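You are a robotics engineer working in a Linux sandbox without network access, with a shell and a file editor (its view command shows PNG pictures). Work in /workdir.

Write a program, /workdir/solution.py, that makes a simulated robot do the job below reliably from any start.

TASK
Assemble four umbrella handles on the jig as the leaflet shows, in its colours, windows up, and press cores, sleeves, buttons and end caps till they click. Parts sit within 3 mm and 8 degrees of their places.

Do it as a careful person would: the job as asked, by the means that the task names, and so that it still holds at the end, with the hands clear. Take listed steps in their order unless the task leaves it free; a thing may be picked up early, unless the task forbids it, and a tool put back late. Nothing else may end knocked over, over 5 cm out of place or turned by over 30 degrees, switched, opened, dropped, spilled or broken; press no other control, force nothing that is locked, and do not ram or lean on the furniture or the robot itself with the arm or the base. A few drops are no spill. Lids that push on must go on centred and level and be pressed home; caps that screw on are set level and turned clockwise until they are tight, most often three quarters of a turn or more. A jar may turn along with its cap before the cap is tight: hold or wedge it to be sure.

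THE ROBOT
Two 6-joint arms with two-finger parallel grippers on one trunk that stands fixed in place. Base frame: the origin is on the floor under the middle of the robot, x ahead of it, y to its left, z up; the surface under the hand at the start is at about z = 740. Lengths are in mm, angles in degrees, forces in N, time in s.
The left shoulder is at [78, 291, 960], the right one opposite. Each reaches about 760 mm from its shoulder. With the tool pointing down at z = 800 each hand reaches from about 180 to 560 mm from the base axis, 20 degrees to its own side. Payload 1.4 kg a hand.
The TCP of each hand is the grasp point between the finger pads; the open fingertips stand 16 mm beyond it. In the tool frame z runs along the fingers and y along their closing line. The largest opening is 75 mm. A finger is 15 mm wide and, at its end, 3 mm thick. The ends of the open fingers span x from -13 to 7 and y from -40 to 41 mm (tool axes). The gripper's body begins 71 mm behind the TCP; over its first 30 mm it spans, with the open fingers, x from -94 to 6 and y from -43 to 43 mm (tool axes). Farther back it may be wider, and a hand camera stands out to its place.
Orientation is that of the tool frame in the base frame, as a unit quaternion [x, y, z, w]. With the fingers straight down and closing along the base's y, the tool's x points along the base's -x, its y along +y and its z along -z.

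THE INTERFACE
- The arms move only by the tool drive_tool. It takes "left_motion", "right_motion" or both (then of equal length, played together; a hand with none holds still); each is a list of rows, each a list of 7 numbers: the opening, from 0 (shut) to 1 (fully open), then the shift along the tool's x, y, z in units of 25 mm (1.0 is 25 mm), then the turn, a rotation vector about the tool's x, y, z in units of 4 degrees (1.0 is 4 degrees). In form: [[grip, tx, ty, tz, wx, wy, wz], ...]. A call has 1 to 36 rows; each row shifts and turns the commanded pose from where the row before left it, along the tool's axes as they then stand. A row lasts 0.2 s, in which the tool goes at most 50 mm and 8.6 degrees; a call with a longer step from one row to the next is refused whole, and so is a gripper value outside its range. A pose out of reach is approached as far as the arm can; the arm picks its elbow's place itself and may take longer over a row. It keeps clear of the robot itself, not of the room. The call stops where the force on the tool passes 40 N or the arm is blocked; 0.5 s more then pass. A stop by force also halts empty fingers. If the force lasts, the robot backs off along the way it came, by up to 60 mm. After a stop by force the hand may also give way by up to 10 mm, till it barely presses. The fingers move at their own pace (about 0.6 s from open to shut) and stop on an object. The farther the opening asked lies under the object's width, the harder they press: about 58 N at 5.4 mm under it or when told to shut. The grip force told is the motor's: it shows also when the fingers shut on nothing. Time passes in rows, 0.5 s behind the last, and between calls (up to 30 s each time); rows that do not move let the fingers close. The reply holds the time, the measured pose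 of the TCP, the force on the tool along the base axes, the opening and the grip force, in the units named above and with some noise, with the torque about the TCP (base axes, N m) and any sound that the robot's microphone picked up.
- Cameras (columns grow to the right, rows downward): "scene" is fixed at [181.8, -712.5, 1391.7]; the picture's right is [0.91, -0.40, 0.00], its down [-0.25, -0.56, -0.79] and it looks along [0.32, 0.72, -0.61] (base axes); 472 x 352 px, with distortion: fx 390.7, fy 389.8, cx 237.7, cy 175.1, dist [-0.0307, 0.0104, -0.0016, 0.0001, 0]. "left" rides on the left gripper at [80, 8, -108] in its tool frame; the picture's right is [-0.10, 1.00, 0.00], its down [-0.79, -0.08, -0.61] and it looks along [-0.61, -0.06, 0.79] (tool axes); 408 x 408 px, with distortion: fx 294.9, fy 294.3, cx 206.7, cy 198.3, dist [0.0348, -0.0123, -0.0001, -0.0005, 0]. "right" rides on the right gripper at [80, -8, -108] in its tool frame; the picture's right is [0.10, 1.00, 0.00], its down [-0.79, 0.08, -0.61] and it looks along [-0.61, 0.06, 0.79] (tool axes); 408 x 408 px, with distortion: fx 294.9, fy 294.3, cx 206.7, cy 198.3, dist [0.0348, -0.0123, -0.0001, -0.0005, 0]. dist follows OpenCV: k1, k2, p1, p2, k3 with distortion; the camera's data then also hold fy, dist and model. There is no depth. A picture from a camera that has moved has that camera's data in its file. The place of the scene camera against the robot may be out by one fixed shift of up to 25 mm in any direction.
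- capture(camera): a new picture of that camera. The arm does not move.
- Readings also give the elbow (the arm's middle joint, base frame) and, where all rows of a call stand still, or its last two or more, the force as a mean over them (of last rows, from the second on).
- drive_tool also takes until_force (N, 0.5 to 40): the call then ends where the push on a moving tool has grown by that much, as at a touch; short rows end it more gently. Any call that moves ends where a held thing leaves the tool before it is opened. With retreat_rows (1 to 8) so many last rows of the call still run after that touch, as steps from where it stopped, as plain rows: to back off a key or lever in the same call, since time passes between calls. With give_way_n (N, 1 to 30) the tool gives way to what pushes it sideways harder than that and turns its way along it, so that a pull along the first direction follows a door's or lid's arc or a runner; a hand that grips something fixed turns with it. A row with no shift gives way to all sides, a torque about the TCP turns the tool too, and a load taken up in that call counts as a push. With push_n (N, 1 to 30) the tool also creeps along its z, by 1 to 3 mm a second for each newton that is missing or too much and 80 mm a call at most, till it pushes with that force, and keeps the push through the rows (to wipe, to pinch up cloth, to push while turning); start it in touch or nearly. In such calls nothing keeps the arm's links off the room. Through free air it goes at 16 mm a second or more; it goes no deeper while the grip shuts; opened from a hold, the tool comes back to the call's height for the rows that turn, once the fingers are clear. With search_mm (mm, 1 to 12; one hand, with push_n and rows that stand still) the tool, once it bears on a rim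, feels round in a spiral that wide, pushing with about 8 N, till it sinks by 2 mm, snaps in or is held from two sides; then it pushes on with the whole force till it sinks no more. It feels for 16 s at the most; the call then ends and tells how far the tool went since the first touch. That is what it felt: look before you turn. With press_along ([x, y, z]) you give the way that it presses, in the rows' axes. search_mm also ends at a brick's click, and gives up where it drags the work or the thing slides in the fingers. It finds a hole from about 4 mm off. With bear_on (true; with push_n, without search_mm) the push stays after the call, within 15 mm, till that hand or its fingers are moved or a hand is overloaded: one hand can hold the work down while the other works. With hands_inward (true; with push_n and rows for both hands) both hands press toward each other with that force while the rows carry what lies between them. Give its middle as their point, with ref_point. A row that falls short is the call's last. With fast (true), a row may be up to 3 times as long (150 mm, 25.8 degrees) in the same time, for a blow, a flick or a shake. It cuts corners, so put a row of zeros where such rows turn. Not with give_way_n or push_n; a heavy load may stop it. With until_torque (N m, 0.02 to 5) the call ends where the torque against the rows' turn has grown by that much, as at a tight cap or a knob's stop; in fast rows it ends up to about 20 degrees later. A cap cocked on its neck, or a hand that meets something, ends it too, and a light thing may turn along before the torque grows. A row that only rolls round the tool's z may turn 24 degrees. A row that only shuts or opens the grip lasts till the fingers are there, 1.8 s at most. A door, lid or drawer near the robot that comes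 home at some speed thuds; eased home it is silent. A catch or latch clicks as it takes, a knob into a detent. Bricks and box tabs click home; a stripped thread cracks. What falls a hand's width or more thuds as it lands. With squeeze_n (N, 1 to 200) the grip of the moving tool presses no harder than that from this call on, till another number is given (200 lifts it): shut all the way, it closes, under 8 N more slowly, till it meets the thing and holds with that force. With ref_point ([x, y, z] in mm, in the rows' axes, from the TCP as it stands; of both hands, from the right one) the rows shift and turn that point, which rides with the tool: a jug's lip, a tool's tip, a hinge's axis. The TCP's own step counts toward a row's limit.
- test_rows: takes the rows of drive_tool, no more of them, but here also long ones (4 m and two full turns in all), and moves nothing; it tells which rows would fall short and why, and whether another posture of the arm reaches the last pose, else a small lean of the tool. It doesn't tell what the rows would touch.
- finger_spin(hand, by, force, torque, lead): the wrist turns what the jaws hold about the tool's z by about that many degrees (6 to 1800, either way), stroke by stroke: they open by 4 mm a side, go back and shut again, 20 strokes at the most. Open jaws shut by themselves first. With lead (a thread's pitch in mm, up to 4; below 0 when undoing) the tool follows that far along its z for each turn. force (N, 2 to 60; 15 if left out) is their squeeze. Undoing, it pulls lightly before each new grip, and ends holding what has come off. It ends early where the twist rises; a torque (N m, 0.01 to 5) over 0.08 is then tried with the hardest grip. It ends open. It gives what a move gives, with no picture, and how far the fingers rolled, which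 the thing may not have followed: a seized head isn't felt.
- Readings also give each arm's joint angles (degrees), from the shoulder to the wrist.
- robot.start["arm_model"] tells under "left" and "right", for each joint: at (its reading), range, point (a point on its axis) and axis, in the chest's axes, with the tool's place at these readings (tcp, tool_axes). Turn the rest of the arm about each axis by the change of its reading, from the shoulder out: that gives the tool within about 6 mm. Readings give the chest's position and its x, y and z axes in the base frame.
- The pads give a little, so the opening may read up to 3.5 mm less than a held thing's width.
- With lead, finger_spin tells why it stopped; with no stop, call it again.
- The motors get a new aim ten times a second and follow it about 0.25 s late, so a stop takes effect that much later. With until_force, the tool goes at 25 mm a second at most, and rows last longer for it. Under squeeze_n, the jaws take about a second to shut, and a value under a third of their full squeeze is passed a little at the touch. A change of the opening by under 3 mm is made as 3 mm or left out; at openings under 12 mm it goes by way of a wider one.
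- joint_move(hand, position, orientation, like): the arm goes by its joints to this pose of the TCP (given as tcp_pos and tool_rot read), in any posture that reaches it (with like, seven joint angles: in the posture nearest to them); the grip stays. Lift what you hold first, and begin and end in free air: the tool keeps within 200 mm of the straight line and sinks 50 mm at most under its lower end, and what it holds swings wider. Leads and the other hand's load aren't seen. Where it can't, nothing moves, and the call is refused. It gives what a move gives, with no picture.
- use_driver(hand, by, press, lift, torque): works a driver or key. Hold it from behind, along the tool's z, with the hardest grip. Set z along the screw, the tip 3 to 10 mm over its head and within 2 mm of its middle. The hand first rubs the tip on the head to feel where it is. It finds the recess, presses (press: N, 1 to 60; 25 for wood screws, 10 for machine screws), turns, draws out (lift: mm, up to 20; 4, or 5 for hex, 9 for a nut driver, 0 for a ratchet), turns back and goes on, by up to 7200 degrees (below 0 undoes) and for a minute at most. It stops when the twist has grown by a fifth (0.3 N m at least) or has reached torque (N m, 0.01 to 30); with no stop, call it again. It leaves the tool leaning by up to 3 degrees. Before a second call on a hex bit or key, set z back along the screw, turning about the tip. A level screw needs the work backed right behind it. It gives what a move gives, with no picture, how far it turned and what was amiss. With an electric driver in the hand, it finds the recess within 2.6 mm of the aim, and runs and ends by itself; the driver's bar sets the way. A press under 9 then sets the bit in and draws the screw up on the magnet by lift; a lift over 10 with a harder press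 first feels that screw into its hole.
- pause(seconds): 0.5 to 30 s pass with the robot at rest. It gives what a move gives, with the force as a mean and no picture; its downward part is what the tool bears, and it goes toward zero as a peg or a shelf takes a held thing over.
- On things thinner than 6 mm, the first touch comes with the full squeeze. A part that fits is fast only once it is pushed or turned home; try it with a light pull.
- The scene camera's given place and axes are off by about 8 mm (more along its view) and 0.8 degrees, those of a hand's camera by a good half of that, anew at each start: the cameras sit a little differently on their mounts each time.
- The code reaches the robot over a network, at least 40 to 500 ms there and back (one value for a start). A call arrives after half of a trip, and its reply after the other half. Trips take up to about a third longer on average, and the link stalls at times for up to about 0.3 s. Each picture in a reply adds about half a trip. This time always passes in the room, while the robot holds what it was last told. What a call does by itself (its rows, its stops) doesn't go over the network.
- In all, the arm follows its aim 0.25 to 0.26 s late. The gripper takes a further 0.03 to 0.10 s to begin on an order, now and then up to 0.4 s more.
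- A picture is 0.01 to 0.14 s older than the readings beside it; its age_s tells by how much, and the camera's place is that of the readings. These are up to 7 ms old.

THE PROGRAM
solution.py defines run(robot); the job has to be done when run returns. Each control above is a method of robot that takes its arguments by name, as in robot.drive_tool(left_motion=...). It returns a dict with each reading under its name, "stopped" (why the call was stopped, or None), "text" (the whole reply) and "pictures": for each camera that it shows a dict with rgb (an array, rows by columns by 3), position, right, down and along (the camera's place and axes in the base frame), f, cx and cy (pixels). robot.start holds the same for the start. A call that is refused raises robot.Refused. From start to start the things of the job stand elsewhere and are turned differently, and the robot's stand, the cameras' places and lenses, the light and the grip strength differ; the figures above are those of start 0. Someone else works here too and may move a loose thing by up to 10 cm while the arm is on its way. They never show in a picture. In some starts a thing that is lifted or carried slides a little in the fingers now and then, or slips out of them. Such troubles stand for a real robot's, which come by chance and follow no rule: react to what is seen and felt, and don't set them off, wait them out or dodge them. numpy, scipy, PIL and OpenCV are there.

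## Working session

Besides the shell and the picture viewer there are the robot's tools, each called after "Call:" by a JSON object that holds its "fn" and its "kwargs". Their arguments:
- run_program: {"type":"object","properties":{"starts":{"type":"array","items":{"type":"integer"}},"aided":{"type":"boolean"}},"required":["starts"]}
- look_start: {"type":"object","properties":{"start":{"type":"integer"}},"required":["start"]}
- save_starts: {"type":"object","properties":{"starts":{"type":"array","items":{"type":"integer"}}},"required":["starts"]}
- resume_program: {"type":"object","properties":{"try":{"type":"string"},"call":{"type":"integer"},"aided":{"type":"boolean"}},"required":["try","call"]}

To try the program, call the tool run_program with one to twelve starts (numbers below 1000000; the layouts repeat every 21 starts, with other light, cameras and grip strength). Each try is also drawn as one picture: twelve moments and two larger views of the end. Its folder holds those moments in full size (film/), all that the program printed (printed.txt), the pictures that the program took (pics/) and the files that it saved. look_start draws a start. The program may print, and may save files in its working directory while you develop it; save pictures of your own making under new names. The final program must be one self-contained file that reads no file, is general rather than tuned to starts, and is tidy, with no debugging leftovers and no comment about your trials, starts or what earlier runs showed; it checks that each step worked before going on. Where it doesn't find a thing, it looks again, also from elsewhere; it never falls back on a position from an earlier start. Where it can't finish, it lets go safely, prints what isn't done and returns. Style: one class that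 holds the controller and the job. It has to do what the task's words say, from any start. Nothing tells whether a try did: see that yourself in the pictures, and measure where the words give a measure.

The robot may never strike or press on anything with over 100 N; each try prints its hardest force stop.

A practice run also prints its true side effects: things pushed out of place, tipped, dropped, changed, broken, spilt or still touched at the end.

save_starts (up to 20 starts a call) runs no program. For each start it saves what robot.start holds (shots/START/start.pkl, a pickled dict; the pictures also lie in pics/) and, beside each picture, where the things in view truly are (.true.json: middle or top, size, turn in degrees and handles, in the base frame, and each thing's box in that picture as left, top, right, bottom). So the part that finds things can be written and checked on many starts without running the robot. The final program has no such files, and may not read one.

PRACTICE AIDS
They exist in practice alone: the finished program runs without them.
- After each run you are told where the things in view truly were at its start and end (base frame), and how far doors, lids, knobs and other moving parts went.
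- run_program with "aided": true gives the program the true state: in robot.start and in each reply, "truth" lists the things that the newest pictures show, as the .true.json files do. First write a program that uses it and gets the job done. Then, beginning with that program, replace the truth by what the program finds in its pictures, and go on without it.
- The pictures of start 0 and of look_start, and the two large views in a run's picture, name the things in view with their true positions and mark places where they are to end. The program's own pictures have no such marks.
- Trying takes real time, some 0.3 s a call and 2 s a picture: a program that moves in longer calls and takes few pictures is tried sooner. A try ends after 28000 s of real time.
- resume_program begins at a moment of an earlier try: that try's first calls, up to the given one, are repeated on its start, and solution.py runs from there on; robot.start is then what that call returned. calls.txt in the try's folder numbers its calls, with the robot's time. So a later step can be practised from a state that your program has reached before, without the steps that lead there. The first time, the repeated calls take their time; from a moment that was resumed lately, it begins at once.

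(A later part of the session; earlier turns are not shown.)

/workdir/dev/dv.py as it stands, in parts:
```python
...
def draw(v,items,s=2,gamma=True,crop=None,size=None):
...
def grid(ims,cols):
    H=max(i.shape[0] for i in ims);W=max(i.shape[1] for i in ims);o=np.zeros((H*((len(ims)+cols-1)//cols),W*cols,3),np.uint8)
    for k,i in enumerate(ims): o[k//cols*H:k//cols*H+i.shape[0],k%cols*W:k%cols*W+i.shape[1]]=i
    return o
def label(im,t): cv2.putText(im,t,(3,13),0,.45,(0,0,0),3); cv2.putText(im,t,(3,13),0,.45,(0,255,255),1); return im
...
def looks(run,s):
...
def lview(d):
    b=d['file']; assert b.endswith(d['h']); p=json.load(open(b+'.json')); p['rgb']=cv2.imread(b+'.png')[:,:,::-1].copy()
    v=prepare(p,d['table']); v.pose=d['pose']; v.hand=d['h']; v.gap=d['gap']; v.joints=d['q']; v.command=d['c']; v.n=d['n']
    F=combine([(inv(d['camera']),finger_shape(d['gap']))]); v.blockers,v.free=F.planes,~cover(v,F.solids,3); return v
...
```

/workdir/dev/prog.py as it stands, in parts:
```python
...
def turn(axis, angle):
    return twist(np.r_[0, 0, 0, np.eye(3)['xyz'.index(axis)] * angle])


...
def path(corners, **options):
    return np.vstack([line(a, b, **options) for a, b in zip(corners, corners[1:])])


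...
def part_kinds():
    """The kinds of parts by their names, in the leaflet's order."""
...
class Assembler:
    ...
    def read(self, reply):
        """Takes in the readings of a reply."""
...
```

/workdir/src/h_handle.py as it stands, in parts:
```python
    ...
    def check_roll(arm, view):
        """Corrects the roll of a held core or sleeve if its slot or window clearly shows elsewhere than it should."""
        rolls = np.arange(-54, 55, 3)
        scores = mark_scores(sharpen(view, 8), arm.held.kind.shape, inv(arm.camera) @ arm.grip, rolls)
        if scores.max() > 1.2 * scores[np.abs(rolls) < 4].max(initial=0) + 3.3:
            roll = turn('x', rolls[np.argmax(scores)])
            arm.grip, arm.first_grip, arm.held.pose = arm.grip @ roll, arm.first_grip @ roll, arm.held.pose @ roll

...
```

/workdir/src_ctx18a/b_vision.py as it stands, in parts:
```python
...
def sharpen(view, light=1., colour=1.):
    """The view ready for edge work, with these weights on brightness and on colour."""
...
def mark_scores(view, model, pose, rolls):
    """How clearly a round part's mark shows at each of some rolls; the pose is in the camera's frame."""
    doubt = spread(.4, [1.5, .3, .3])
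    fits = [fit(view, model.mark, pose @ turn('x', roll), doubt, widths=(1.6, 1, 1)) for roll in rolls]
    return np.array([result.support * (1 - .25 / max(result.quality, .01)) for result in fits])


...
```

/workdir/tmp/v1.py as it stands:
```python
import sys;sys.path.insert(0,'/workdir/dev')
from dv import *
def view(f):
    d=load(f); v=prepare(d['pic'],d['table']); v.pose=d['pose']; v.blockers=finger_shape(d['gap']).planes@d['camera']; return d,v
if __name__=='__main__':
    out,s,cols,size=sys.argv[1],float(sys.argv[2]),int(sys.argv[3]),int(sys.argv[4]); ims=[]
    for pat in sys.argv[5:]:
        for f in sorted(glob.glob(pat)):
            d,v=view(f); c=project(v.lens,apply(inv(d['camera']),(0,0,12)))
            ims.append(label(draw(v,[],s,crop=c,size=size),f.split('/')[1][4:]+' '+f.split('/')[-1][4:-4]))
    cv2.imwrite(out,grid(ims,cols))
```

```bash
cd /workdir; cat > tmp/r3.py <<'E'
from v1 import *
np.set_printoptions(precision=1,suppress=True,linewidth=220)
ims=[]
for run,st,ns in (('073',1264,(567,574,601)),('073',1278,(551,555,581)),('072',1051,(510,514,540))):
    L=looks(run,st); K=part_kinds()
    for n in ns:
        n=min({d['n'] for d in L},key=lambda m:abs(m-n)); d=[d for d in L if d['n']==n][-1]; v=lview(d)
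        ims.append(label(draw(v,[],1),'%d %d'%(st,n)))
        if d['held']: print(st,n,mark_scores(sharpen(v,8),K['sleeve'].shape,inv(d['camera'])@d['grip'],np.arange(-66,13,3)))
cv2.imwrite('tmp/o.png',grid(ims,3))
E
python tmp/r3.py; grep -n "def mark_scores" -A32 src/b_vision.py
```

```text
1264 574 [ 8.1  2.7  1.2  1.5  2.7  9.6  8.8  8.2  8.8  4.3  2.1  2.9  0.6  2.5  6.4  5.2  2.8  3.2  6.6 10.2 10.2 15.2 16.9 15.5  9.5  6.4  0.6]
1264 601 [ 7.9  4.2  2.6  0.3 -2.1  4.3  2.3  6.7  7.5  4.1  3.1  0.5  2.8  7.4  7.9  5.9  4.6  4.6  4.6  4.   9.6  7.9 19.  19.  15.3 15.8  8.4]
1278 555 [ 0.7  0.6  2.8  5.8  3.5  7.3  7.1 10.8 10.3 10.2  3.1  4.8  3.3  0.6  2.1  1.7  1.6  3.9  4.6  6.8 14.7 15.8 17.4 13.4 13.4  3.6  4.4]
1278 581 [ 4.6 10.1 11.2  9.8  8.7  6.3 10.3 14.5 15.9 14.8  4.9  3.   4.3  7.9  7.3  5.2  1.6  4.2  8.   8.5  6.7 21.  21.5 21.6 11.   8.8  5. ]
1051 514 [-2.8  3.   3.   4.2  5.8 15.7 15.4 15.1  9.3  9.6  9.1  1.7 -0.6 -0.7 -2.8  1.6  0.8  8.3 11.1 16.1 18.5 17.7 22.5 22.3 21.3 11.2 11.2]
1051 539 [10.2  9.4 10.2  5.   5.7  1.5  7.  11.8 11.9 11.1  7.   5.3 -1.1  1.4 -0.6 -2.  -0.6  3.5  1.4  0.9  9.5 23.8 24.  23.6 13.2 12.7  8.7]
379:def mark_scores(view, model, pose, rolls):
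380-    """How clearly a round part's mark shows at each of some rolls; the pose is in the camera's frame."""
381-    doubt = spread(.4, [1.5, .3, .3])
382-    fits = [fit(view, model.mark, pose @ turn('x', roll), doubt, widths=(1.6, 1, 1)) for roll in rolls]
383-    return np.array([result.support * (1 - .25 / max(result.quality, .01)) for result in fits])
384-
385-
386-def find_roll(model, pose, views, unseen):
387-    """The pose of a round part rolled to where its mark is seen, or else by the angle `unseen`."""
388-    rolls, scores = np.arange(-90, 91, 5), 0
389-    for view in map(sharpen, views):
390-        body = fit(view, model, inv(view.pose) @ pose, upright_doubt(pose, (6, 6, 3), (.1, 2, 4)), reach=12).pose
391-        scores += mark_scores(view, model, body, rolls) + 3 * (np.abs(rolls) < 8)
392-    return pose @ turn('x', rolls[np.argmax(scores)] if scores.max() > 10 * len(views) else unseen)
393-
394-
395-def identify(kind, sightings, rests):
396-    """The pose of a part that best explains its patches in some views, and how well it does."""
397-    def usual(pose):
398-        return .03 * pose[2, 2] + .05 * kind.round * (pose[0, 0] > 0)
399-
400-    guesses, floor, views = [], sightings[0].floor, [sharpen(blob.view, *kind.contrast) for blob in sightings]
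401-    for rest, yaw in product(rests, range(-180, 180, 15)):
402-        place = on_level(views[0], sightings[0].pixel, floor + apply(rest, kind.middle)[2])[0]
403-        pose = shift(*place[:2], floor) @ turn('z', yaw) @ rest
404-        laid = [overlap(blob, inv(blob.view.pose) @ pose, kind.patch, 2) for blob in sightings]
405-        score = np.mean([share for share, _ in laid]) + usual(pose)
406-        guesses.append((score, pose, [start for _, start in laid]))
407-    results = []
408-    for _, pose, starts in sorted(guesses, key=lambda guess: -guess[0])[:6]:
409-        doubt, scores, places = upright_doubt(pose, (6, 6, 1.5), (2, 2, 10)), [], []
410-        for blob, view, start in zip(sightings[::-1], views[::-1], starts[::-1]):
411-            sight = view.pose[:3, :3] @ start[:3, 3]
```

View /workdir/tmp/o.png

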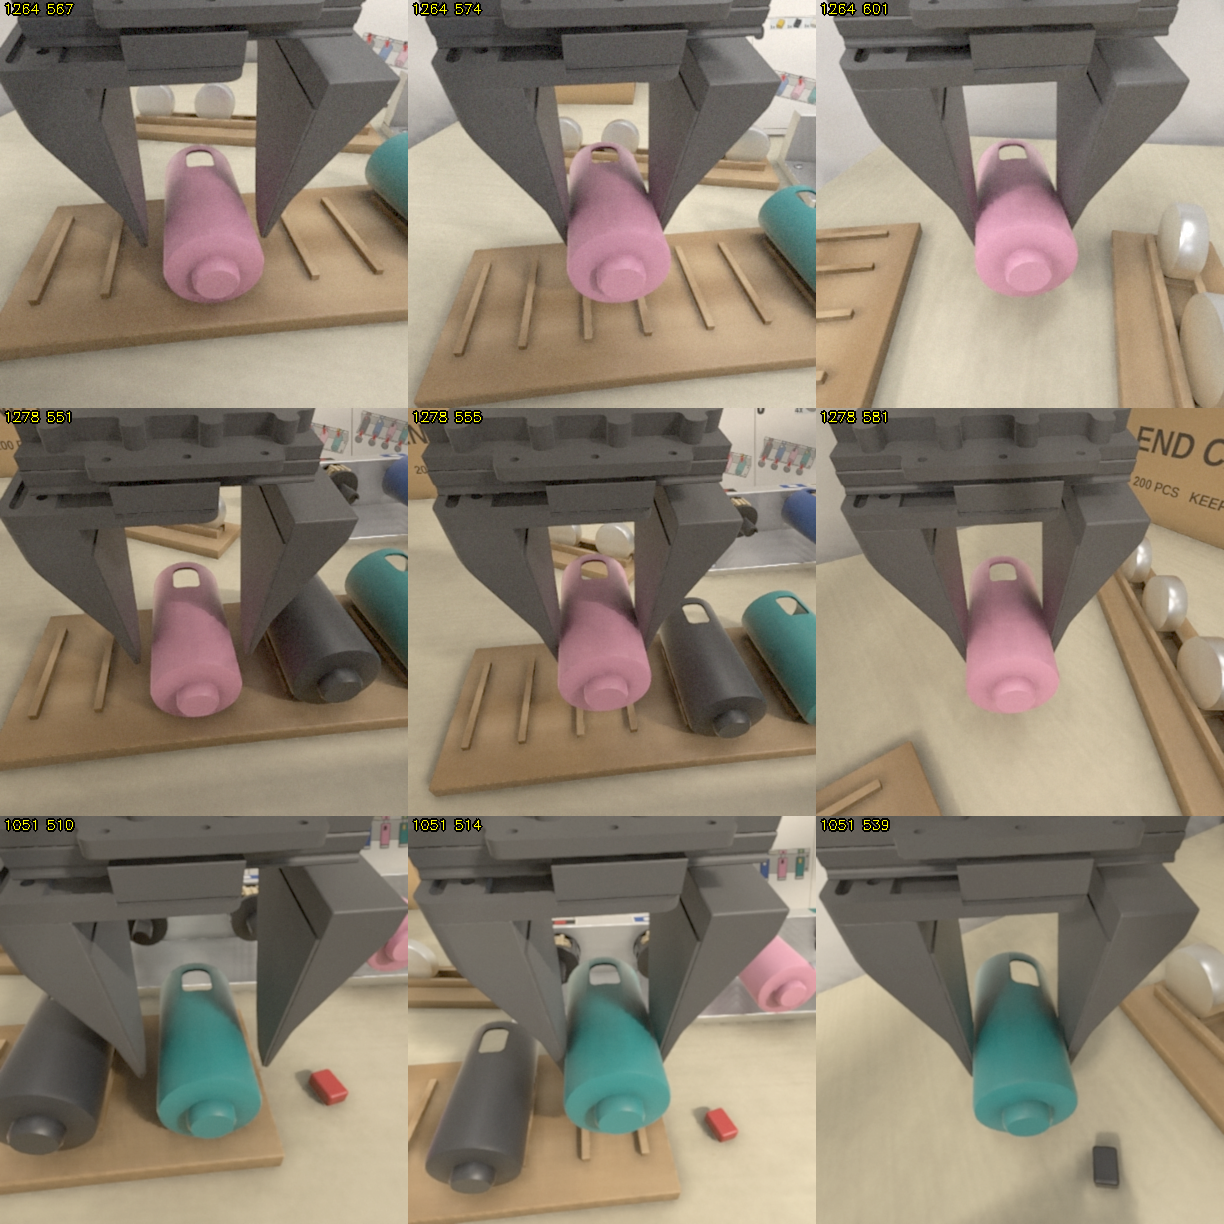

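```bash
cd /workdir; grep -l "mark_scores" tmp/*.py | xargs ls -lt | head; grep -H " ROLL -\?[0-9.]*$" runs/0[56]*_start*/out.txt runs/070*/out.txt | sed -E 's/ +/ /g'; f=$(grep -l "mark_scores" tmp/*.py | xargs ls -t | sed -n 2p); cat $f
```

```text
-rw-r--r-- 1 agent agent    560 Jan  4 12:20 tmp/r3.py
-rw-r--r-- 1 agent agent   3329 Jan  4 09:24 tmp/e17a.py
-rw-r--r-- 1 agent agent   1811 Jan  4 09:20 tmp/cr9.py
-rw-r--r-- 1 agent agent    617 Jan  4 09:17 tmp/cr7.py
-rw-r--r-- 1 agent agent   1455 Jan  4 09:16 tmp/cr6.py
-rw-r--r-- 1 agent agent   1477 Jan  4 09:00 tmp/croll2.py
-rw-r--r-- 1 agent agent   1177 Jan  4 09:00 tmp/croll.py
-rw-r--r-- 1 agent agent 130991 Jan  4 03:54 tmp/oldprog.py
-rw-r--r-- 1 agent agent   1102 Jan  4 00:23 tmp/l4.py
-rw-r--r-- 1 agent agent  14128 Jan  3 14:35 tmp/ed7.py
runs/057_start50010/out.txt: ROLL 53.999999999999986
runs/057_start50010/out.txt: ROLL 54.000000000000014
runs/057_start50010/out.txt: ROLL 45.0
runs/065_start638/out.txt: ROLL 3.0
runs/065_start638/out.txt: ROLL 48.0
runs/065_start638/out.txt: ROLL 45.0
runs/065_start638/out.txt: ROLL 6.0
runs/065_start638/out.txt: ROLL -45.0
runs/065_start638/out.txt: ROLL 51.00000000000001
runs/065_start643/out.txt: ROLL -6.000000000000001
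runs/065_start648/out.txt: ROLL 3.0000000000000004
import sys; sys.path.insert(0,'tmp')
from ed1 import *
# 1
sub('h_handle.py',"""        scores = mark_scores(view, arm.held.kind.shape, inv(arm.camera) @ arm.grip, rolls)
        best = np.argmax(np.where(np.abs(rolls) < 10, 1.3 * scores + 4, scores))
        if scores[best] > 1.3 * scores[rolls == 0].max(initial=0) + 4:
            roll = turn('x', rolls[best])
""","""        scores = mark_scores(sharpen(view, 8), arm.held.kind.shape, inv(arm.camera) @ arm.grip, rolls)
        if scores.max() > 1.2 * scores[np.abs(rolls) < 4].max(initial=0) + 3.3:
            roll = turn('x', rolls[np.argmax(scores)])
""")
sub('h_handle.py',"self.check_roll(arm, sharp)","self.check_roll(arm, view)")
# 2
sub('d_job.py',"""        self.work = jig_shape()                         # the jig with what is on it
""","""        self.work = jig_shape()                         # the jig with what is on it
        self.rolls = np.zeros(4)                        # of the cores on their pegs
""")
sub('g_plan.py',"return self.jig @ shift(y=PEGS[slot]) @ shift(*(kind.seat - back * kind.way))","return self.jig @ shift(y=PEGS[slot]) @ turn('x', self.rolls[slot]) @ shift(*(kind.seat - back * kind.way))")
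sub('h_handle.py',"(shift(y=PEGS[slot]) @ shift(*thing.kind.seat), model)","(inv(self.jig) @ self.seat(thing.kind, slot), model)")
sub('h_handle.py','''        """Measures the held part and the jig in one picture."""''','''        """Measures the held part and the jig in one picture, and gives that."""''')
sub('h_handle.py',"""            raise RuntimeError('the %s has rolled in the fingers' % self.arms[hand].held.kind.name)
""","""            raise RuntimeError('the %s has rolled in the fingers' % self.arms[hand].held.kind.name)
        return view

    def note_roll(self, view, slot):
        \"\"\"Measures by its slot how a core is rolled on its peg, so that the other parts can follow it.\"\"\"
        core = self.kinds['core']
        guess, doubt = inv(view.pose) @ self.seat(core, slot), spread(.15, [3, .2, .2])
        result = fit(sharpen(view, 4), core.shape.mark, guess, doubt, self.blockers(view), widths=(2.5, 1.6, 1, 1))
        if result.quality > .5:
            self.rolls[slot] = np.clip(self.rolls[slot] + .85 * untwist(inv(guess) @ result.pose)[3], -4.5, 4.5)
""")
sub('h_handle.py',"""        self.travel(hand, shift(z=12) @ self.aim(hand, slot, kind.clear))
        self.sight(hand)
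        if kind.round:
""","""        self.travel(hand, shift(z=12) @ self.aim(hand, slot, kind.clear))
        view = self.sight(hand)
        if kind.name == 'catch':
            self.note_roll(view, slot)
        if kind.round:
""")
# 3
sub('h_handle.py',"""            guesses = [inv(view.pose) @ self.seat(thing.kind, slot, height) for height in (0, 3, 6, 9, 12)]
            result = max((fit(sharp, thing.kind.shape, guess, spread([.5, .7, 1.5], 2), core) for guess in guesses),
                         key=lambda option: option.quality)
""","""            fits = [fit(sharp, thing.kind.shape, inv(view.pose) @ seat @ shift(z=height) @ turn('x', roll),
                        spread([.5, .7, 1.5], [5 if roll else 2, 2, 2]), core)
                    for height, roll in (*product((0, 3, 6, 9, 12), [0]), *product((7, 11), (-35, -18, 18, 35)))]
            result = max(fits, key=lambda option: option.quality)
""")
```

```bash
cd /workdir; cat > tmp/r4.py <<'E'
from v1 import *
import re
np.set_printoptions(precision=1,suppress=True,linewidth=220)
ims=[]; K=part_kinds(); rolls=np.arange(-54,55,3)
for run,st in (('057',50010),('065',638),('073',1264),('073',1278),('072',1051)):
    L=looks(run,st); T=open(f'runs/{run}_start{st}/out.txt').read()
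    for r,n in re.findall(r'   ROLL (\S+)\n\s+grip\[(\d+)\]',T):
        r,n=float(r),int(n)
        if abs(r)<10: continue
        d=[d for d in L if d['n']==n and d['tag']=='grip'][-1]; v=lview(d)
        sc=mark_scores(sharpen(v,8),K[d['held']].shape,inv(d['camera'])@d['grip']@turn('x',-r),rolls)
        out=[]
        for w in (1,np.cos(np.radians(rolls))):
            s=sc*w; out.append((int(rolls[s.argmax()]),round(float(s.max()-1.2*s[np.abs(rolls)<4].max(initial=0)-3.3),1)))
        print(st,n,d['held'],r,out); ims.append(label(draw(v,[],1),'%d %d'%(st,n)))
cv2.imwrite('tmp/o.png',grid(ims[:8],4))
E
python tmp/r4.py
```

```text
50010 728 sleeve 53.999999999999986 [(36, 7.9), (33, 5.8)]
50010 752 sleeve 54.000000000000014 [(-42, 4.8), (-42, 2.8)]
50010 781 sleeve 45.0 [(36, 4.2), (36, 2.5)]
638 1177 sleeve 48.0 [(51, 11.9), (51, 4.2)]
638 1352 sleeve 45.0 [(45, 3.6), (6, -1.3)]
638 1532 sleeve -45.0 [(-45, 8.1), (-45, 4.1)]
638 1744 sleeve 51.00000000000001 [(51, 7.2), (-39, 1.3)]
1264 574 sleeve 48.0 [(48, 2.0), (48, -3.5)]
1278 555 sleeve 45.0 [(45, 1.2), (45, -3.9)]
1051 514 sleeve 48.0 [(48, 0.4), (-3, -6.4)]
```

```bash
cd /workdir; cat > tmp/e18b.py <<'E'
import sys; sys.path.insert(0,'tmp'); from ed1 import *
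sub('h_handle.py','''        """Corrects the roll of a held core or sleeve if its slot or window clearly shows elsewhere than it should."""
''','''        """Corrects the roll of a held core or sleeve if its slot or window clearly shows elsewhere than it should.

        Far round the side it counts for less, as the part's own outline looks like it.
        """
''')
sub('h_handle.py',"""inv(arm.camera) @ arm.grip, rolls)
""","""inv(arm.camera) @ arm.grip, rolls)
        scores *= np.cos(np.radians(rolls))
""")
E
python tmp/e18b.py; cat build.py; python build.py final; wc solution.py; awk 'length>120' solution.py; python - <<'E'
import ast,re,collections
src=open('solution.py').read(); t=ast.parse(src)
words=collections.Counter(re.findall(r'[A-Za-z_]\w*',src))
names=[]
for n in ast.walk(t):
    if isinstance(n,(ast.FunctionDef,ast.ClassDef)): names.append(n.name)
for n in t.body:
    if isinstance(n,ast.Assign):
        for x in ast.walk(n):
            if isinstance(x,ast.Name) and isinstance(x.ctx,ast.Store): names.append(x.id)
    if isinstance(n,(ast.Import,ast.ImportFrom)): names+=[a.asname or a.name for a in n.names]
print('unused',[n for n in names if words[n]<2])
for f in ast.walk(t):
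    if isinstance(f,ast.FunctionDef):
        st={x.id for x in ast.walk(f) if isinstance(x,ast.Name) and isinstance(x.ctx,ast.Store)}|{a.arg for a in f.args.args}
        ld={x.id for x in ast.walk(f) if isinstance(x,ast.Name) and isinstance(x.ctx,ast.Load)}
        if st-ld-{'_'}: print(f.name,st-ld)
print(re.findall(r'.*(?:open\(|pickle|truth|print\().*',src))
E
sed -n 1,40p solution.py; cp solution.py dev/final_ctx18a.py
```

```text
import glob,sys
src=''.join(open(f).read() for f in sorted(glob.glob('/workdir/src/[a-z]_*.py')))
open('/workdir/dev/prog.py','w').write(src.rstrip()+'\n')
if 'final' in sys.argv: open('/workdir/solution.py','w').write(src.rstrip()+'\n')
  2537  17902 143312 solution.py
unused ['run', '__init__']
["                print('Trying again:', trouble)", "        print('Not done: ' + ', '.join(missing) if missing else 'All four handles are assembled.')"]
"""Assembles four umbrella handles on the jig: cores, catches, sleeves, buttons, end caps.

The hand cameras find the parts by their colours and edges.  Every sight of the jig also tells where
the soft arms truly are.  Each part is felt into its mate and pressed till its click is heard.

Lengths are in mm and angles in degrees.  A pose is a 4 x 4 matrix.  The frame of the jig and of
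every part has x along the pegs toward the jig's wall and z up, as the part sits when assembled.
"""
from contextlib import suppress
from functools import partial
from itertools import product
from types import SimpleNamespace as Record

import cv2
import numpy as np
from numpy.linalg import inv, norm
from scipy.linalg import block_diag
from scipy.spatial import ConvexHull
from scipy.spatial.transform import Rotation

# ---------------------------------------------------------------------------------- poses


def frame(rotation=None, position=(0, 0, 0)):
    pose = np.eye(4)
    pose[:3, 3] = position
    if rotation is not None:
        pose[:3, :3] = rotation
    return pose


def twist(vector):
    """The pose for a shift (three numbers) and a rotation vector (three more)."""
    return frame(cv2.Rodrigues(np.radians(np.array(vector[3:], float)))[0], vector[:3])


def untwist(pose):
    return np.r_[pose[:3, 3], Rotation.from_matrix(pose[:3, :3]).as_rotvec(degrees=True)]
```

Call:
{"fn": "run_program", "kwargs": {"starts": [3150,7352,21007,42009,63012,84014,105015,210016,420017,630004,840008,945020]}}

```text
start 3150: the program ran to its end; ended at 2043 s after 1298 calls; force stops 0; side effects: none; picture: runs/074_start3150/film.png
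truly, at the start (base frame, mm): beige catch middle [616.0, 19.0, 753.0], turned 52.0 degrees; beige catch middle [355.0, -44.0, 753.0], turned -135.0 degrees; beige catch middle [635.0, -330.0, 753.0], turned -26.0 degrees; beige catch middle [497.0, 8.0, 761.0], turned 150.0 degrees; sprung core middle [351.0, -144.0, 767.0], turned 177.0 degrees; sprung core middle [348.0, -206.0, 767.0], turned 177.0 degrees; sprung core middle [345.0, -268.0, 767.0], turned 177.0 degrees; sprung core middle [341.0, -330.0, 767.0], turned 177.0 degrees; black grip sleeve middle [336.0, 396.0, 770.0], turned 167.0 degrees; blue grip sleeve middle [363.0, 517.0, 770.0], turned 167.0 degrees; pink grip sleeve middle [349.0, 456.0, 770.0], turned 167.0 degrees; teal grip sleeve middle [322.0, 335.0, 770.0], turned 167.0 degrees; red button middle [415.0, -322.0, 744.0], turned -58.0 degrees; white button middle [357.0, -4.0, 744.0], turned 171.0 degrees; black button middle [412.0, -166.0, 744.0], turned 124.0 degrees; yellow button middle [431.0, 58.0, 744.0], turned -56.0 degrees
truly, at the end (base frame, mm): black grip sleeve middle [468.0, 190.0, 782.0], turned -94.0 degrees; blue grip sleeve middle [468.0, 110.0, 782.0], turned 97.0 degrees; pink grip sleeve middle [468.0, 30.0, 782.0], turned -95.0 degrees; teal grip sleeve middle [468.0, -50.0, 782.0], turned 99.0 degrees; red button middle [495.0, 190.0, 803.0], turned 0.0 degrees; white button middle [495.0, 110.0, 803.0], turned 180.0 degrees; black button middle [494.0, 30.0, 803.0], turned -180.0 degrees; yellow button middle [494.0, -49.0, 803.0], turned 0.0 degrees; end cap middle [425.0, -50.0, 782.0], turned -106.0 degrees; end cap middle [425.0, 190.0, 782.0], turned -93.0 degrees; end cap middle [425.0, 110.0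, 782.0], turned 101.0 degrees; end cap middle [425.0, 30.0, 782.0], turned -93.0 degrees; core holder middle [347.0, -238.0, 750.0], turned -93.0 degrees; sleeve holder middle [345.0, 425.0, 747.0], turned -103.0 degrees; ring holder middle [477.0, -258.0, 751.0], turned -90.0 degrees; cap holder middle [587.0, 294.0, 749.0], turned -85.0 degrees
Trying again: the catch is not where it was seen
All four handles are assembled.

start 7352: the program ran to its end; ended at 1500 s after 1047 calls; force stops 0; side effects: none; picture: runs/074_start7352/film.png
truly, at the start (base frame, mm): beige catch middle [322.0, 145.0, 753.0], turned 174.0 degrees; beige catch middle [459.0, 314.0, 753.0], turned -30.0 degrees; beige catch middle [357.0, -399.0, 753.0], turned -108.0 degrees; beige catch middle [276.0, -138.0, 753.0], turned 50.0 degrees; sprung core middle [359.0, -97.0, 767.0], turned 180.0 degrees; sprung core middle [359.0, -159.0, 767.0], turned -180.0 degrees; sprung core middle [359.0, -221.0, 767.0], turned 180.0 degrees; sprung core middle [359.0, -283.0, 767.0], turned 180.0 degrees; black grip sleeve middle [356.0, 423.0, 770.0], turned -173.0 degrees; blue grip sleeve middle [340.0, 546.0, 770.0], turned -173.0 degrees; pink grip sleeve middle [348.0, 484.0, 770.0], turned -173.0 degrees; teal grip sleeve middle [364.0, 362.0, 770.0], turned -173.0 degrees; red button middle [455.0, -147.0, 748.0], turned -66.0 degrees; white button middle [425.0, -346.0, 744.0], turned 71.0 degrees; black button middle [310.0, -46.0, 744.0], turned -22.0 degrees; yellow button middle [275.0, -289.0, 744.0], turned 82.0 degrees
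truly, at the end (base frame, mm): black grip sleeve middle [468.0, 240.0, 782.0], turned 106.0 degrees; blue grip sleeve middle [468.0, 160.0, 782.0], turned -101.0 degrees; pink grip sleeve middle [468.0, 80.0, 782.0], turned 101.0 degrees; teal grip sleeve middle [468.0, 0.0, 782.0], turned 142.0 degrees; red button middle [495.0, 241.0, 803.0], turned 180.0 degrees; white button middle [494.0, 160.0, 803.0], turned 178.0 degrees; black button middle [495.0, 80.0, 803.0], turned 1.0 degrees; yellow button middle [495.0, 1.0, 803.0], turned 0.0 degrees; end cap middle [425.0, 240.0, 782.0], turned -90.0 degrees; end cap middle [425.0, 80.0, 782.0], turned 95.0 degrees; end cap middle [425.0, 160.0, 782.0], turned -98.0 degrees; end cap middle [425.0, 0.0, 782.0], turned -94.0 degrees; core holder middle [360.0, -190.0, 750.0], turned -90.0 degrees; sleeve holder middle [354.0, 454.0, 747.0], turned -83.0 degrees; ring holder middle [505.0, -188.0, 751.0], turned -96.0 degrees; cap holder middle [567.0, 421.0, 749.0], turned -75.0 degrees
All four handles are assembled.

start 21007: the program ran to its end; ended at 1887 s after 1053 calls; force stops 0; side effects: none; picture: runs/074_start21007/film.png
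truly, at the start (base frame, mm): beige catch middle [387.0, -348.0, 753.0], turned 155.0 degrees; beige catch middle [302.0, 120.0, 753.0], turned 41.0 degrees; beige catch middle [293.0, 19.0, 753.0], turned -105.0 degrees; beige catch middle [357.0, 32.0, 753.0], turned 63.0 degrees; sprung core middle [270.0, -94.0, 767.0], turned -173.0 degrees; sprung core middle [277.0, -155.0, 767.0], turned -173.0 degrees; sprung core middle [284.0, -217.0, 767.0], turned -173.0 degrees; sprung core middle [291.0, -278.0, 767.0], turned -173.0 degrees; black grip sleeve middle [302.0, 446.0, 770.0], turned -168.0 degrees; blue grip sleeve middle [275.0, 567.0, 770.0], turned -168.0 degrees; pink grip sleeve middle [288.0, 506.0, 770.0], turned -168.0 degrees; teal grip sleeve middle [315.0, 385.0, 770.0], turned -168.0 degrees; red button middle [488.0, -181.0, 762.0], turned 140.0 degrees; white button middle [321.0, -100.0, 744.0], turned -33.0 degrees; black button middle [313.0, 201.0, 744.0], turned 4.0 degrees; yellow button middle [406.0, -320.0, 744.0], turned 167.0 degrees
truly, at the end (base frame, mm): black grip sleeve middle [418.0, 240.0, 782.0], turned -95.0 degrees; blue grip sleeve middle [418.0, 160.0, 782.0], turned -95.0 degrees; pink grip sleeve middle [418.0, 80.0, 782.0], turned -92.0 degrees; teal grip sleeve middle [418.0, 0.0, 782.0], turned -93.0 degrees; red button middle [445.0, 240.0, 803.0], turned 180.0 degrees; white button middle [444.0, 159.0, 803.0], turned 180.0 degrees; black button middle [444.0, 79.0, 803.0], turned -1.0 degrees; yellow button middle [445.0, 0.0, 803.0], turned 180.0 degrees; end cap middle [375.0, 80.0, 782.0], turned -93.0 degrees; end cap middle [375.0, 0.0, 782.0], turned 94.0 degrees; end cap middle [375.0, 240.0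, 782.0], turned -90.0 degrees; end cap middle [375.0, 160.0, 782.0], turned 144.0 degrees; core holder middle [282.0, -186.0, 750.0], turned -83.0 degrees; ring holder middle [469.0, -168.0, 751.0], turned -120.0 degrees; sleeve holder middle [297.0, 476.0, 747.0], turned -78.0 degrees; cap holder middle [490.0, 417.0, 749.0], turned -61.0 degrees
All four handles are assembled.

start 42009: the program ran to its end; ended at 2230 s after 1257 calls; force stops 0; side effects: none; picture: runs/074_start42009/film.png
truly, at the start (base frame, mm): beige catch middle [601.0, -188.0, 753.0], turned -85.0 degrees; beige catch middle [339.0, 101.0, 753.0], turned -40.0 degrees; beige catch middle [271.0, 140.0, 753.0], turned -96.0 degrees; beige catch middle [480.0, -258.0, 751.0], turned 93.0 degrees; sprung core middle [260.0, -118.0, 767.0], turned -176.0 degrees; sprung core middle [264.0, -180.0, 767.0], turned -176.0 degrees; sprung core middle [269.0, -242.0, 767.0], turned -176.0 degrees; sprung core middle [273.0, -304.0, 767.0], turned -176.0 degrees; black grip sleeve middle [309.0, 277.0, 770.0], turned -176.0 degrees; blue grip sleeve middle [301.0, 401.0, 770.0], turned -176.0 degrees; pink grip sleeve middle [305.0, 339.0, 770.0], turned -176.0 degrees; teal grip sleeve middle [313.0, 215.0, 770.0], turned -176.0 degrees; red button middle [468.0, -412.0, 744.0], turned -46.0 degrees; white button middle [354.0, -323.0, 748.0], turned 31.0 degrees; black button middle [278.0, -412.0, 744.0], turned 3.0 degrees; yellow button middle [401.0, -402.0, 744.0], turned 170.0 degrees
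truly, at the end (base frame, mm): black grip sleeve middle [418.0, 190.0, 782.0], turned -94.0 degrees; blue grip sleeve middle [418.0, 110.0, 782.0], turned -97.0 degrees; pink grip sleeve middle [418.0, 30.0, 782.0], turned -98.0 degrees; teal grip sleeve middle [418.0, -50.0, 782.0], turned -96.0 degrees; red button middle [444.0, 190.0, 803.0], turned -180.0 degrees; white button middle [445.0, 109.0, 803.0], turned 180.0 degrees; black button middle [445.0, 30.0, 803.0], turned 180.0 degrees; yellow button middle [445.0, -50.0, 803.0], turned 179.0 degrees; end cap middle [375.0, 30.0, 782.0], turned 108.0 degrees; end cap middle [375.0, 190.0, 782.0], turned -90.0 degrees; end cap middle [375.0, -50.0, 782.0], turned -104.0 degrees; end cap middle [375.0, 110.0, 782.0], turned -96.0 degrees; core holder middle [267.0, -211.0, 750.0], turned -86.0 degrees; ring holder middle [411.0, -229.0, 751.0], turned -88.0 degrees; sleeve holder middle [309.0, 308.0, 747.0], turned -86.0 degrees; cap holder middle [465.0, 397.0, 749.0], turned -102.0 degrees
All four handles are assembled.

start 63012: the program ran to its end; ended at 1527 s after 1098 calls; force stops 0; side effects: none; picture: runs/074_start63012/film.png
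truly, at the start (base frame, mm): beige catch middle [575.0, -197.0, 753.0], turned 142.0 degrees; beige catch middle [366.0, -456.0, 753.0], turned 2.0 degrees; beige catch middle [589.0, -323.0, 753.0], turned -167.0 degrees; beige catch middle [574.0, -435.0, 753.0], turned 30.0 degrees; sprung core middle [337.0, -95.0, 767.0], turned -173.0 degrees; sprung core middle [344.0, -157.0, 767.0], turned -173.0 degrees; sprung core middle [352.0, -218.0, 767.0], turned -173.0 degrees; sprung core middle [359.0, -280.0, 767.0], turned -173.0 degrees; black grip sleeve middle [343.0, 300.0, 770.0], turned 175.0 degrees; blue grip sleeve middle [353.0, 423.0, 770.0], turned 175.0 degrees; pink grip sleeve middle [348.0, 361.0, 770.0], turned 175.0 degrees; teal grip sleeve middle [337.0, 238.0, 770.0], turned 175.0 degrees; red button middle [299.0, -426.0, 744.0], turned 81.0 degrees; white button middle [251.0, -173.0, 744.0], turned 39.0 degrees; black button middle [487.0, -34.0, 752.0], turned 4.0 degrees; yellow button middle [261.0, -232.0, 744.0], turned -96.0 degrees
truly, at the end (base frame, mm): black grip sleeve middle [468.0, 140.0, 782.0], turned -93.0 degrees; blue grip sleeve middle [468.0, 60.0, 782.0], turned -93.0 degrees; pink grip sleeve middle [468.0, -20.0, 782.0], turned -96.0 degrees; teal grip sleeve middle [468.0, -100.0, 782.0], turned 91.0 degrees; red button middle [493.0, 138.0, 803.0], turned -180.0 degrees; white button middle [494.0, 60.0, 803.0], turned 180.0 degrees; black button middle [494.0, -20.0, 803.0], turned 0.0 degrees; yellow button middle [495.0, -99.0, 803.0], turned 180.0 degrees; end cap middle [425.0, 140.0, 782.0], turned -92.0 degrees; end cap middle [425.0, -20.0, 782.0], turned -93.0 degrees; end cap middle [425.0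, -100.0, 782.0], turned -98.0 degrees; end cap middle [425.0, 60.0, 782.0], turned -94.0 degrees; core holder middle [349.0, -187.0, 750.0], turned -83.0 degrees; sleeve holder middle [347.0, 330.0, 747.0], turned -95.0 degrees; ring holder middle [470.0, -290.0, 751.0], turned -90.0 degrees; cap holder middle [482.0, 371.0, 749.0], turned -102.0 degrees
All four handles are assembled.

start 84014: the program ran to its end; ended at 1626 s after 1146 calls; force stops 0; side effects: none; picture: runs/074_start84014/film.png
truly, at the start (base frame, mm): beige catch middle [501.0, -457.0, 753.0], turned -132.0 degrees; beige catch middle [274.0, -188.0, 753.0], turned 144.0 degrees; beige catch middle [587.0, -23.0, 753.0], turned 151.0 degrees; beige catch middle [395.0, -16.0, 753.0], turned 77.0 degrees; sprung core middle [367.0, -150.0, 767.0], turned 176.0 degrees; sprung core middle [362.0, -212.0, 767.0], turned 176.0 degrees; sprung core middle [357.0, -274.0, 767.0], turned 176.0 degrees; sprung core middle [352.0, -336.0, 767.0], turned 176.0 degrees; black grip sleeve middle [362.0, 336.0, 770.0], turned 176.0 degrees; blue grip sleeve middle [371.0, 459.0, 770.0], turned 176.0 degrees; pink grip sleeve middle [367.0, 397.0, 770.0], turned 176.0 degrees; teal grip sleeve middle [358.0, 274.0, 770.0], turned 176.0 degrees; white button middle [279.0, -372.0, 744.0], turned -108.0 degrees; black button middle [559.0, -261.0, 744.0], turned -175.0 degrees; yellow button middle [380.0, -94.0, 744.0], turned 138.0 degrees; end cap middle [526.0, 381.0, 770.0], turned -134.0 degrees
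truly, at the end (base frame, mm): blue grip sleeve middle [468.0, 110.0, 782.0], turned -106.0 degrees; pink grip sleeve middle [468.0, 30.0, 782.0], turned -116.0 degrees; teal grip sleeve middle [468.0, -50.0, 782.0], turned -160.0 degrees; black button middle [493.0, 29.0, 803.0], turned 180.0 degrees; yellow button middle [495.0, -51.0, 803.0], turned 180.0 degrees; end cap middle [425.0, -50.0, 782.0], turned 95.0 degrees; end cap middle [425.0, 30.0, 782.0], turned -101.0 degrees; sleeve holder middle [367.0, 366.0, 747.0], turned -94.0 degrees; core holder middle [360.0, -243.0, 750.0], turned -94.0 degrees; ring holder middle [470.0, -252.0, 751.0], turned -91.0 degrees; cap holder middle [519.0, 411.0, 749.0], turned -77.0 degrees
All four handles are assembled.

start 105015: the program ran to its end; ended at 2246 s after 1238 calls; force stops 1, the hardest at 42 N; side effects: none; picture: runs/074_start105015/film.png
truly, at the start (base frame, mm): beige catch middle [567.0, -405.0, 753.0], turned -138.0 degrees; beige catch middle [598.0, -330.0, 753.0], turned 87.0 degrees; beige catch middle [347.0, -22.0, 753.0], turned 2.0 degrees; beige catch middle [275.0, -276.0, 753.0], turned -132.0 degrees; sprung core middle [354.0, -113.0, 767.0], turned -178.0 degrees; sprung core middle [357.0, -175.0, 767.0], turned -178.0 degrees; sprung core middle [359.0, -237.0, 767.0], turned -178.0 degrees; sprung core middle [361.0, -299.0, 767.0], turned -178.0 degrees; black grip sleeve middle [332.0, 379.0, 770.0], turned 166.0 degrees; blue grip sleeve middle [362.0, 500.0, 770.0], turned 166.0 degrees; pink grip sleeve middle [347.0, 440.0, 770.0], turned 166.0 degrees; teal grip sleeve middle [317.0, 319.0, 770.0], turned 166.0 degrees; white button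 middle [511.0, 114.0, 752.0], turned 4.0 degrees; black button middle [511.0, 216.0, 752.0], turned 90.0 degrees; yellow button middle [577.0, -121.0, 744.0], turned 34.0 degrees; end cap middle [517.0, 448.0, 770.0], turned -161.0 degrees
truly, at the end (base frame, mm): black grip sleeve middle [468.0, 240.0, 782.0], turned 110.0 degrees; blue grip sleeve middle [468.0, 160.0, 782.0], turned 93.0 degrees; pink grip sleeve middle [468.0, 80.0, 782.0], turned -96.0 degrees; teal grip sleeve middle [468.0, 0.0, 782.0], turned -94.0 degrees; white button middle [494.0, 160.0, 803.0], turned 0.0 degrees; black button middle [493.0, 80.0, 803.0], turned 180.0 degrees; yellow button middle [495.0, -1.0, 803.0], turned 0.0 degrees; end cap middle [425.0, 160.0, 782.0], turned -91.0 degrees; end cap middle [425.0, 0.0, 782.0], turned -95.0 degrees; end cap middle [425.0, 80.0, 782.0], turned -93.0 degrees; end cap middle [425.0, 240.0, 782.0], turned 123.0 degrees; core holder middle [359.0, -206.0, 750.0], turned -88.0 degrees; ring holder middle [470.0, -190.0, 751.0], turned -90.0 degrees; sleeve holder middle [341.0, 409.0, 747.0], turned -104.0 degrees
Trying again: the button is not where it was seen
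Trying again: the fingers missed the button
Trying again: the fingers do not get round the button
Trying again: the fingers missed the button
All four handles are assembled.

start 210016: the program ran to its end; ended at 1577 s after 1096 calls; force stops 0; side effects: none; picture: runs/074_start210016/film.png
truly, at the start (base frame, mm): beige catch middle [256.0, -306.0, 753.0], turned -179.0 degrees; beige catch middle [351.0, 38.0, 753.0], turned -139.0 degrees; beige catch middle [653.0, -191.0, 753.0], turned -67.0 degrees; beige catch middle [486.0, 7.0, 761.0], turned 62.0 degrees; sprung core middle [366.0, -187.0, 767.0], turned 168.0 degrees; sprung core middle [353.0, -248.0, 767.0], turned 168.0 degrees; sprung core middle [340.0, -308.0, 767.0], turned 168.0 degrees; sprung core middle [327.0, -369.0, 767.0], turned 168.0 degrees; black grip sleeve middle [339.0, 281.0, 770.0], turned -165.0 degrees; pink grip sleeve middle [323.0, 341.0, 770.0], turned -165.0 degrees; teal grip sleeve middle [355.0, 221.0, 770.0], turned -165.0 degrees; red button middle [583.0, -72.0, 744.0], turned -139.0 degrees; white button middle [422.0, 2.0, 744.0], turned 103.0 degrees; black button middle [506.0, -428.0, 744.0], turned 103.0 degrees; yellow button middle [542.0, -162.0, 744.0], turned 27.0 degrees; end cap middle [566.0, 292.0, 770.0], turned -137.0 degrees
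truly, at the end (base frame, mm): black grip sleeve middle [468.0, 140.0, 782.0], turned 92.0 degrees; blue grip sleeve middle [468.0, 60.0, 782.0], turned 99.0 degrees; pink grip sleeve middle [468.0, -20.0, 782.0], turned 98.0 degrees; teal grip sleeve middle [468.0, -100.0, 782.0], turned -107.0 degrees; red button middle [495.0, 142.0, 803.0], turned 180.0 degrees; white button middle [494.0, 59.0, 803.0], turned 180.0 degrees; black button middle [495.0, -20.0, 803.0], turned 180.0 degrees; yellow button middle [494.0, -101.0, 803.0], turned -1.0 degrees; end cap middle [425.0, -20.0, 782.0], turned -166.0 degrees; end cap middle [425.0, 60.0, 782.0], turned -139.0 degrees; end cap middle [425.0, 140.0, 782.0], turned 92.0 degrees; end cap middle [425.0, -100.0, 782.0], turned 96.0 degrees; sleeve holder middle [333.0, 311.0, 747.0], turned -75.0 degrees; core holder middle [348.0, -277.0, 750.0], turned -102.0 degrees; ring holder middle [470.0, -290.0, 751.0], turned -90.0 degrees; cap holder middle [560.0, 322.0, 749.0], turned -80.0 degrees
All four handles are assembled.

start 420017: the program ran to its end; ended at 2703 s after 1385 calls; force stops 0; side effects: none; picture: runs/074_start420017/film.png
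truly, at the start (base frame, mm): beige catch middle [348.0, -53.0, 753.0], turned 62.0 degrees; beige catch middle [360.0, 141.0, 753.0], turned -50.0 degrees; beige catch middle [273.0, -9.0, 753.0], turned 102.0 degrees; beige catch middle [693.0, -387.0, 753.0], turned 79.0 degrees; sprung core middle [339.0, -206.0, 767.0], turned -179.0 degrees; sprung core middle [339.0, -268.0, 767.0], turned -179.0 degrees; sprung core middle [340.0, -330.0, 767.0], turned -179.0 degrees; sprung core middle [341.0, -392.0, 767.0], turned -179.0 degrees; black grip sleeve middle [336.0, 322.0, 770.0], turned 164.0 degrees; blue grip sleeve middle [369.0, 441.0, 770.0], turned 164.0 degrees; pink grip sleeve middle [352.0, 381.0, 770.0], turned 164.0 degrees; teal grip sleeve middle [319.0, 262.0, 770.0], turned 164.0 degrees; red button middle [484.0, -346.0, 758.0], turned 1.0 degrees; white button middle [461.0, -464.0, 744.0], turned -15.0 degrees; black button middle [421.0, 112.0, 744.0], turned 55.0 degrees; yellow button middle [572.0, -104.0, 744.0], turned -96.0 degrees
truly, at the end (base frame, mm): black grip sleeve middle [468.0, 140.0, 782.0], turned -98.0 degrees; blue grip sleeve middle [468.0, 60.0, 782.0], turned -95.0 degrees; pink grip sleeve middle [468.0, -20.0, 782.0], turned -97.0 degrees; teal grip sleeve middle [468.0, -100.0, 782.0], turned -169.0 degrees; red button middle [495.0, 139.0, 803.0], turned 1.0 degrees; white button middle [494.0, 59.0, 803.0], turned -1.0 degrees; black button middle [495.0, -21.0, 803.0], turned 0.0 degrees; yellow button middle [495.0, -99.0, 803.0], turned 180.0 degrees; end cap middle [425.0, 60.0, 782.0], turned -94.0 degrees; end cap middle [425.0, -100.0, 782.0], turned 142.0 degrees; end cap middle [425.0,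 140.0, 782.0], turned -98.0 degrees; end cap middle [425.0, -20.0, 782.0], turned 145.0 degrees; core holder middle [341.0, -299.0, 750.0], turned -89.0 degrees; sleeve holder middle [346.0, 351.0, 747.0], turned -106.0 degrees; ring holder middle [469.0, -289.0, 751.0], turned -82.0 degrees; cap holder middle [505.0, 365.0, 749.0], turned -82.0 degrees
Trying again: the button is not where it was seen
All four handles are assembled.

start 630004: the program ran to its end; ended at 1761 s after 1214 calls; force stops 0; side effects: none; picture: runs/074_start630004/film.png
truly, at the start (base frame, mm): beige catch middle [548.0, -164.0, 753.0], turned 136.0 degrees; beige catch middle [387.0, 60.0, 753.0], turned 89.0 degrees; beige catch middle [381.0, 100.0, 753.0], turned -85.0 degrees; beige catch middle [417.0, -142.0, 753.0], turned -119.0 degrees; sprung core middle [319.0, -155.0, 767.0], turned 175.0 degrees; sprung core middle [314.0, -217.0, 767.0], turned 175.0 degrees; sprung core middle [309.0, -278.0, 767.0], turned 175.0 degrees; sprung core middle [304.0, -340.0, 767.0], turned 175.0 degrees; black grip sleeve middle [344.0, 269.0, 770.0], turned -165.0 degrees; pink grip sleeve middle [328.0, 329.0, 770.0], turned -165.0 degrees; teal grip sleeve middle [360.0, 209.0, 770.0], turned -165.0 degrees; red button middle [525.0, -363.0, 746.0], turned -176.0 degrees; white button middle [288.0, -401.0, 744.0], turned 178.0 degrees; black button middle [512.0, -63.0, 752.0], turned -27.0 degrees; yellow button middle [460.0, -263.0, 754.0], turned 58.0 degrees; end cap middle [509.0, 287.0, 770.0], turned -150.0 degrees
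truly, at the end (base frame, mm): black grip sleeve middle [468.0, 140.0, 782.0], turned -96.0 degrees; blue grip sleeve middle [468.0, 60.0, 782.0], turned -98.0 degrees; pink grip sleeve middle [468.0, -20.0, 782.0], turned 129.0 degrees; teal grip sleeve middle [468.0, -100.0, 782.0], turned 96.0 degrees; red button middle [494.0, 140.0, 803.0], turned 0.0 degrees; white button middle [494.0, 58.0, 803.0], turned 180.0 degrees; black button middle [495.0, -20.0, 803.0], turned 180.0 degrees; yellow button middle [495.0, -99.0, 803.0], turned 180.0 degrees; end cap middle [425.0, -20.0, 782.0], turned 115.0 degrees; end cap middle [425.0, -100.0, 782.0], turned 92.0 degrees; end cap middle [425.0, 140.0, 782.0], turned -94.0 degrees; end cap middle [425.0, 60.0, 782.0], turned 125.0 degrees; core holder middle [313.0, -245.0, 750.0], turned -95.0 degrees; sleeve holder middle [338.0, 300.0, 747.0], turned -75.0 degrees; ring holder middle [463.0, -325.0, 751.0], turned -89.0 degrees; cap holder middle [510.0, 318.0, 749.0], turned -93.0 degrees
Trying again: the button is not where it was seen
All four handles are assembled.

start 840008: the program ran to its end; ended at 1809 s after 1253 calls; force stops 0; side effects: none; picture: runs/074_start840008/film.png
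truly, at the start (base frame, mm): beige catch middle [479.0, -80.0, 761.0], turned -69.0 degrees; beige catch middle [528.0, -258.0, 746.0], turned 30.0 degrees; beige catch middle [583.0, -8.0, 753.0], turned -94.0 degrees; beige catch middle [563.0, -411.0, 753.0], turned 110.0 degrees; sprung core middle [366.0, -205.0, 767.0], turned 162.0 degrees; sprung core middle [347.0, -264.0, 767.0], turned 162.0 degrees; sprung core middle [327.0, -323.0, 767.0], turned 162.0 degrees; sprung core middle [307.0, -381.0, 767.0], turned 162.0 degrees; black grip sleeve middle [347.0, 264.0, 770.0], turned 176.0 degrees; blue grip sleeve middle [355.0, 388.0, 770.0], turned 176.0 degrees; pink grip sleeve middle [351.0, 326.0, 770.0], turned 176.0 degrees; teal grip sleeve middle [343.0, 202.0, 770.0], turned 176.0 degrees; red button middle [528.0, -183.0, 744.0], turned 174.0 degrees; white button middle [428.0, -149.0, 744.0], turned 84.0 degrees; black button middle [577.0, -270.0, 744.0], turned 131.0 degrees; yellow button middle [421.0, -452.0, 744.0], turned -40.0 degrees
truly, at the end (base frame, mm): black grip sleeve middle [468.0, 140.0, 782.0], turned -106.0 degrees; blue grip sleeve middle [468.0, 60.0, 782.0], turned 96.0 degrees; pink grip sleeve middle [468.0, -20.0, 782.0], turned -102.0 degrees; teal grip sleeve middle [468.0, -100.0, 782.0], turned 161.0 degrees; white button middle [494.0, 60.0, 803.0], turned 179.0 degrees; black button middle [495.0, -20.0, 803.0], turned -180.0 degrees; yellow button middle [495.0, -100.0, 803.0], turned 0.0 degrees; end cap middle [425.0, 60.0, 782.0], turned 92.0 degrees; end cap middle [425.0, -100.0, 782.0], turned 92.0 degrees; end cap middle [425.0, -20.0, 782.0], turned -95.0 degrees; sleeve holder middle [351.0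, 295.0, 747.0], turned -94.0 degrees; core holder middle [338.0, -293.0, 750.0], turned -108.0 degrees; ring holder middle [470.0, -290.0, 751.0], turned -90.0 degrees; cap holder middle [566.0, 275.0, 749.0], turned -86.0 degrees
Trying again: the catch is not where it was seen
Trying again: the arm met something on its way
All four handles are assembled.

start 945020: the program ran to its end; ended at 1726 s after 1175 calls; force stops 0; side effects: none; picture: runs/074_start945020/film.png
truly, at the start (base frame, mm): beige catch middle [498.0, -201.0, 746.0], turned -151.0 degrees; beige catch middle [206.0, -164.0, 753.0], turned -126.0 degrees; beige catch middle [437.0, 109.0, 761.0], turned -59.0 degrees; beige catch middle [575.0, 3.0, 753.0], turned -50.0 degrees; sprung core middle [309.0, -147.0, 767.0], turned 180.0 degrees; sprung core middle [309.0, -209.0, 767.0], turned -180.0 degrees; sprung core middle [309.0, -271.0, 767.0], turned 180.0 degrees; sprung core middle [309.0, -333.0, 767.0], turned 180.0 degrees; black grip sleeve middle [281.0, 247.0, 770.0], turned -179.0 degrees; blue grip sleeve middle [279.0, 371.0, 770.0], turned -179.0 degrees; pink grip sleeve middle [280.0, 309.0, 770.0], turned -179.0 degrees; teal grip sleeve middle [281.0, 185.0, 770.0], turned -179.0 degrees; red button middle [297.0, -413.0, 744.0], turned 124.0 degrees; white button middle [273.0, 37.0, 744.0], turned 19.0 degrees; black button middle [299.0, -51.0, 744.0], turned 98.0 degrees; yellow button middle [251.0, -218.0, 744.0], turned -128.0 degrees
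truly, at the end (base frame, mm): black grip sleeve middle [418.0, 190.0, 782.0], turned -91.0 degrees; blue grip sleeve middle [418.0, 110.0, 782.0], turned -95.0 degrees; pink grip sleeve middle [418.0, 30.0, 782.0], turned -99.0 degrees; teal grip sleeve middle [418.0, -50.0, 782.0], turned 100.0 degrees; red button middle [444.0, 189.0, 803.0], turned 0.0 degrees; white button middle [445.0, 109.0, 803.0], turned 0.0 degrees; black button middle [445.0, 30.0, 803.0], turned -179.0 degrees; yellow button middle [445.0, -50.0, 803.0], turned 180.0 degrees; end cap middle [375.0, 110.0, 782.0], turned -97.0 degrees; end cap middle [375.0, 30.0, 782.0], turned 95.0 degrees; end cap middle [375.0, -50.0, 782.0], turned 97.0 degrees; end cap middle [375.0, 190.0, 782.0], turned -91.0 degrees; core holder middle [310.0, -240.0, 750.0], turned -90.0 degrees; sleeve holder middle [282.0, 278.0, 747.0], turned -89.0 degrees; cap holder middle [451.0, 431.0, 749.0], turned -98.0 degrees; ring holder middle [454.0, -267.0, 751.0], turned -71.0 degrees
Trying again: the arm met something on its way
All four handles are assembled.
```

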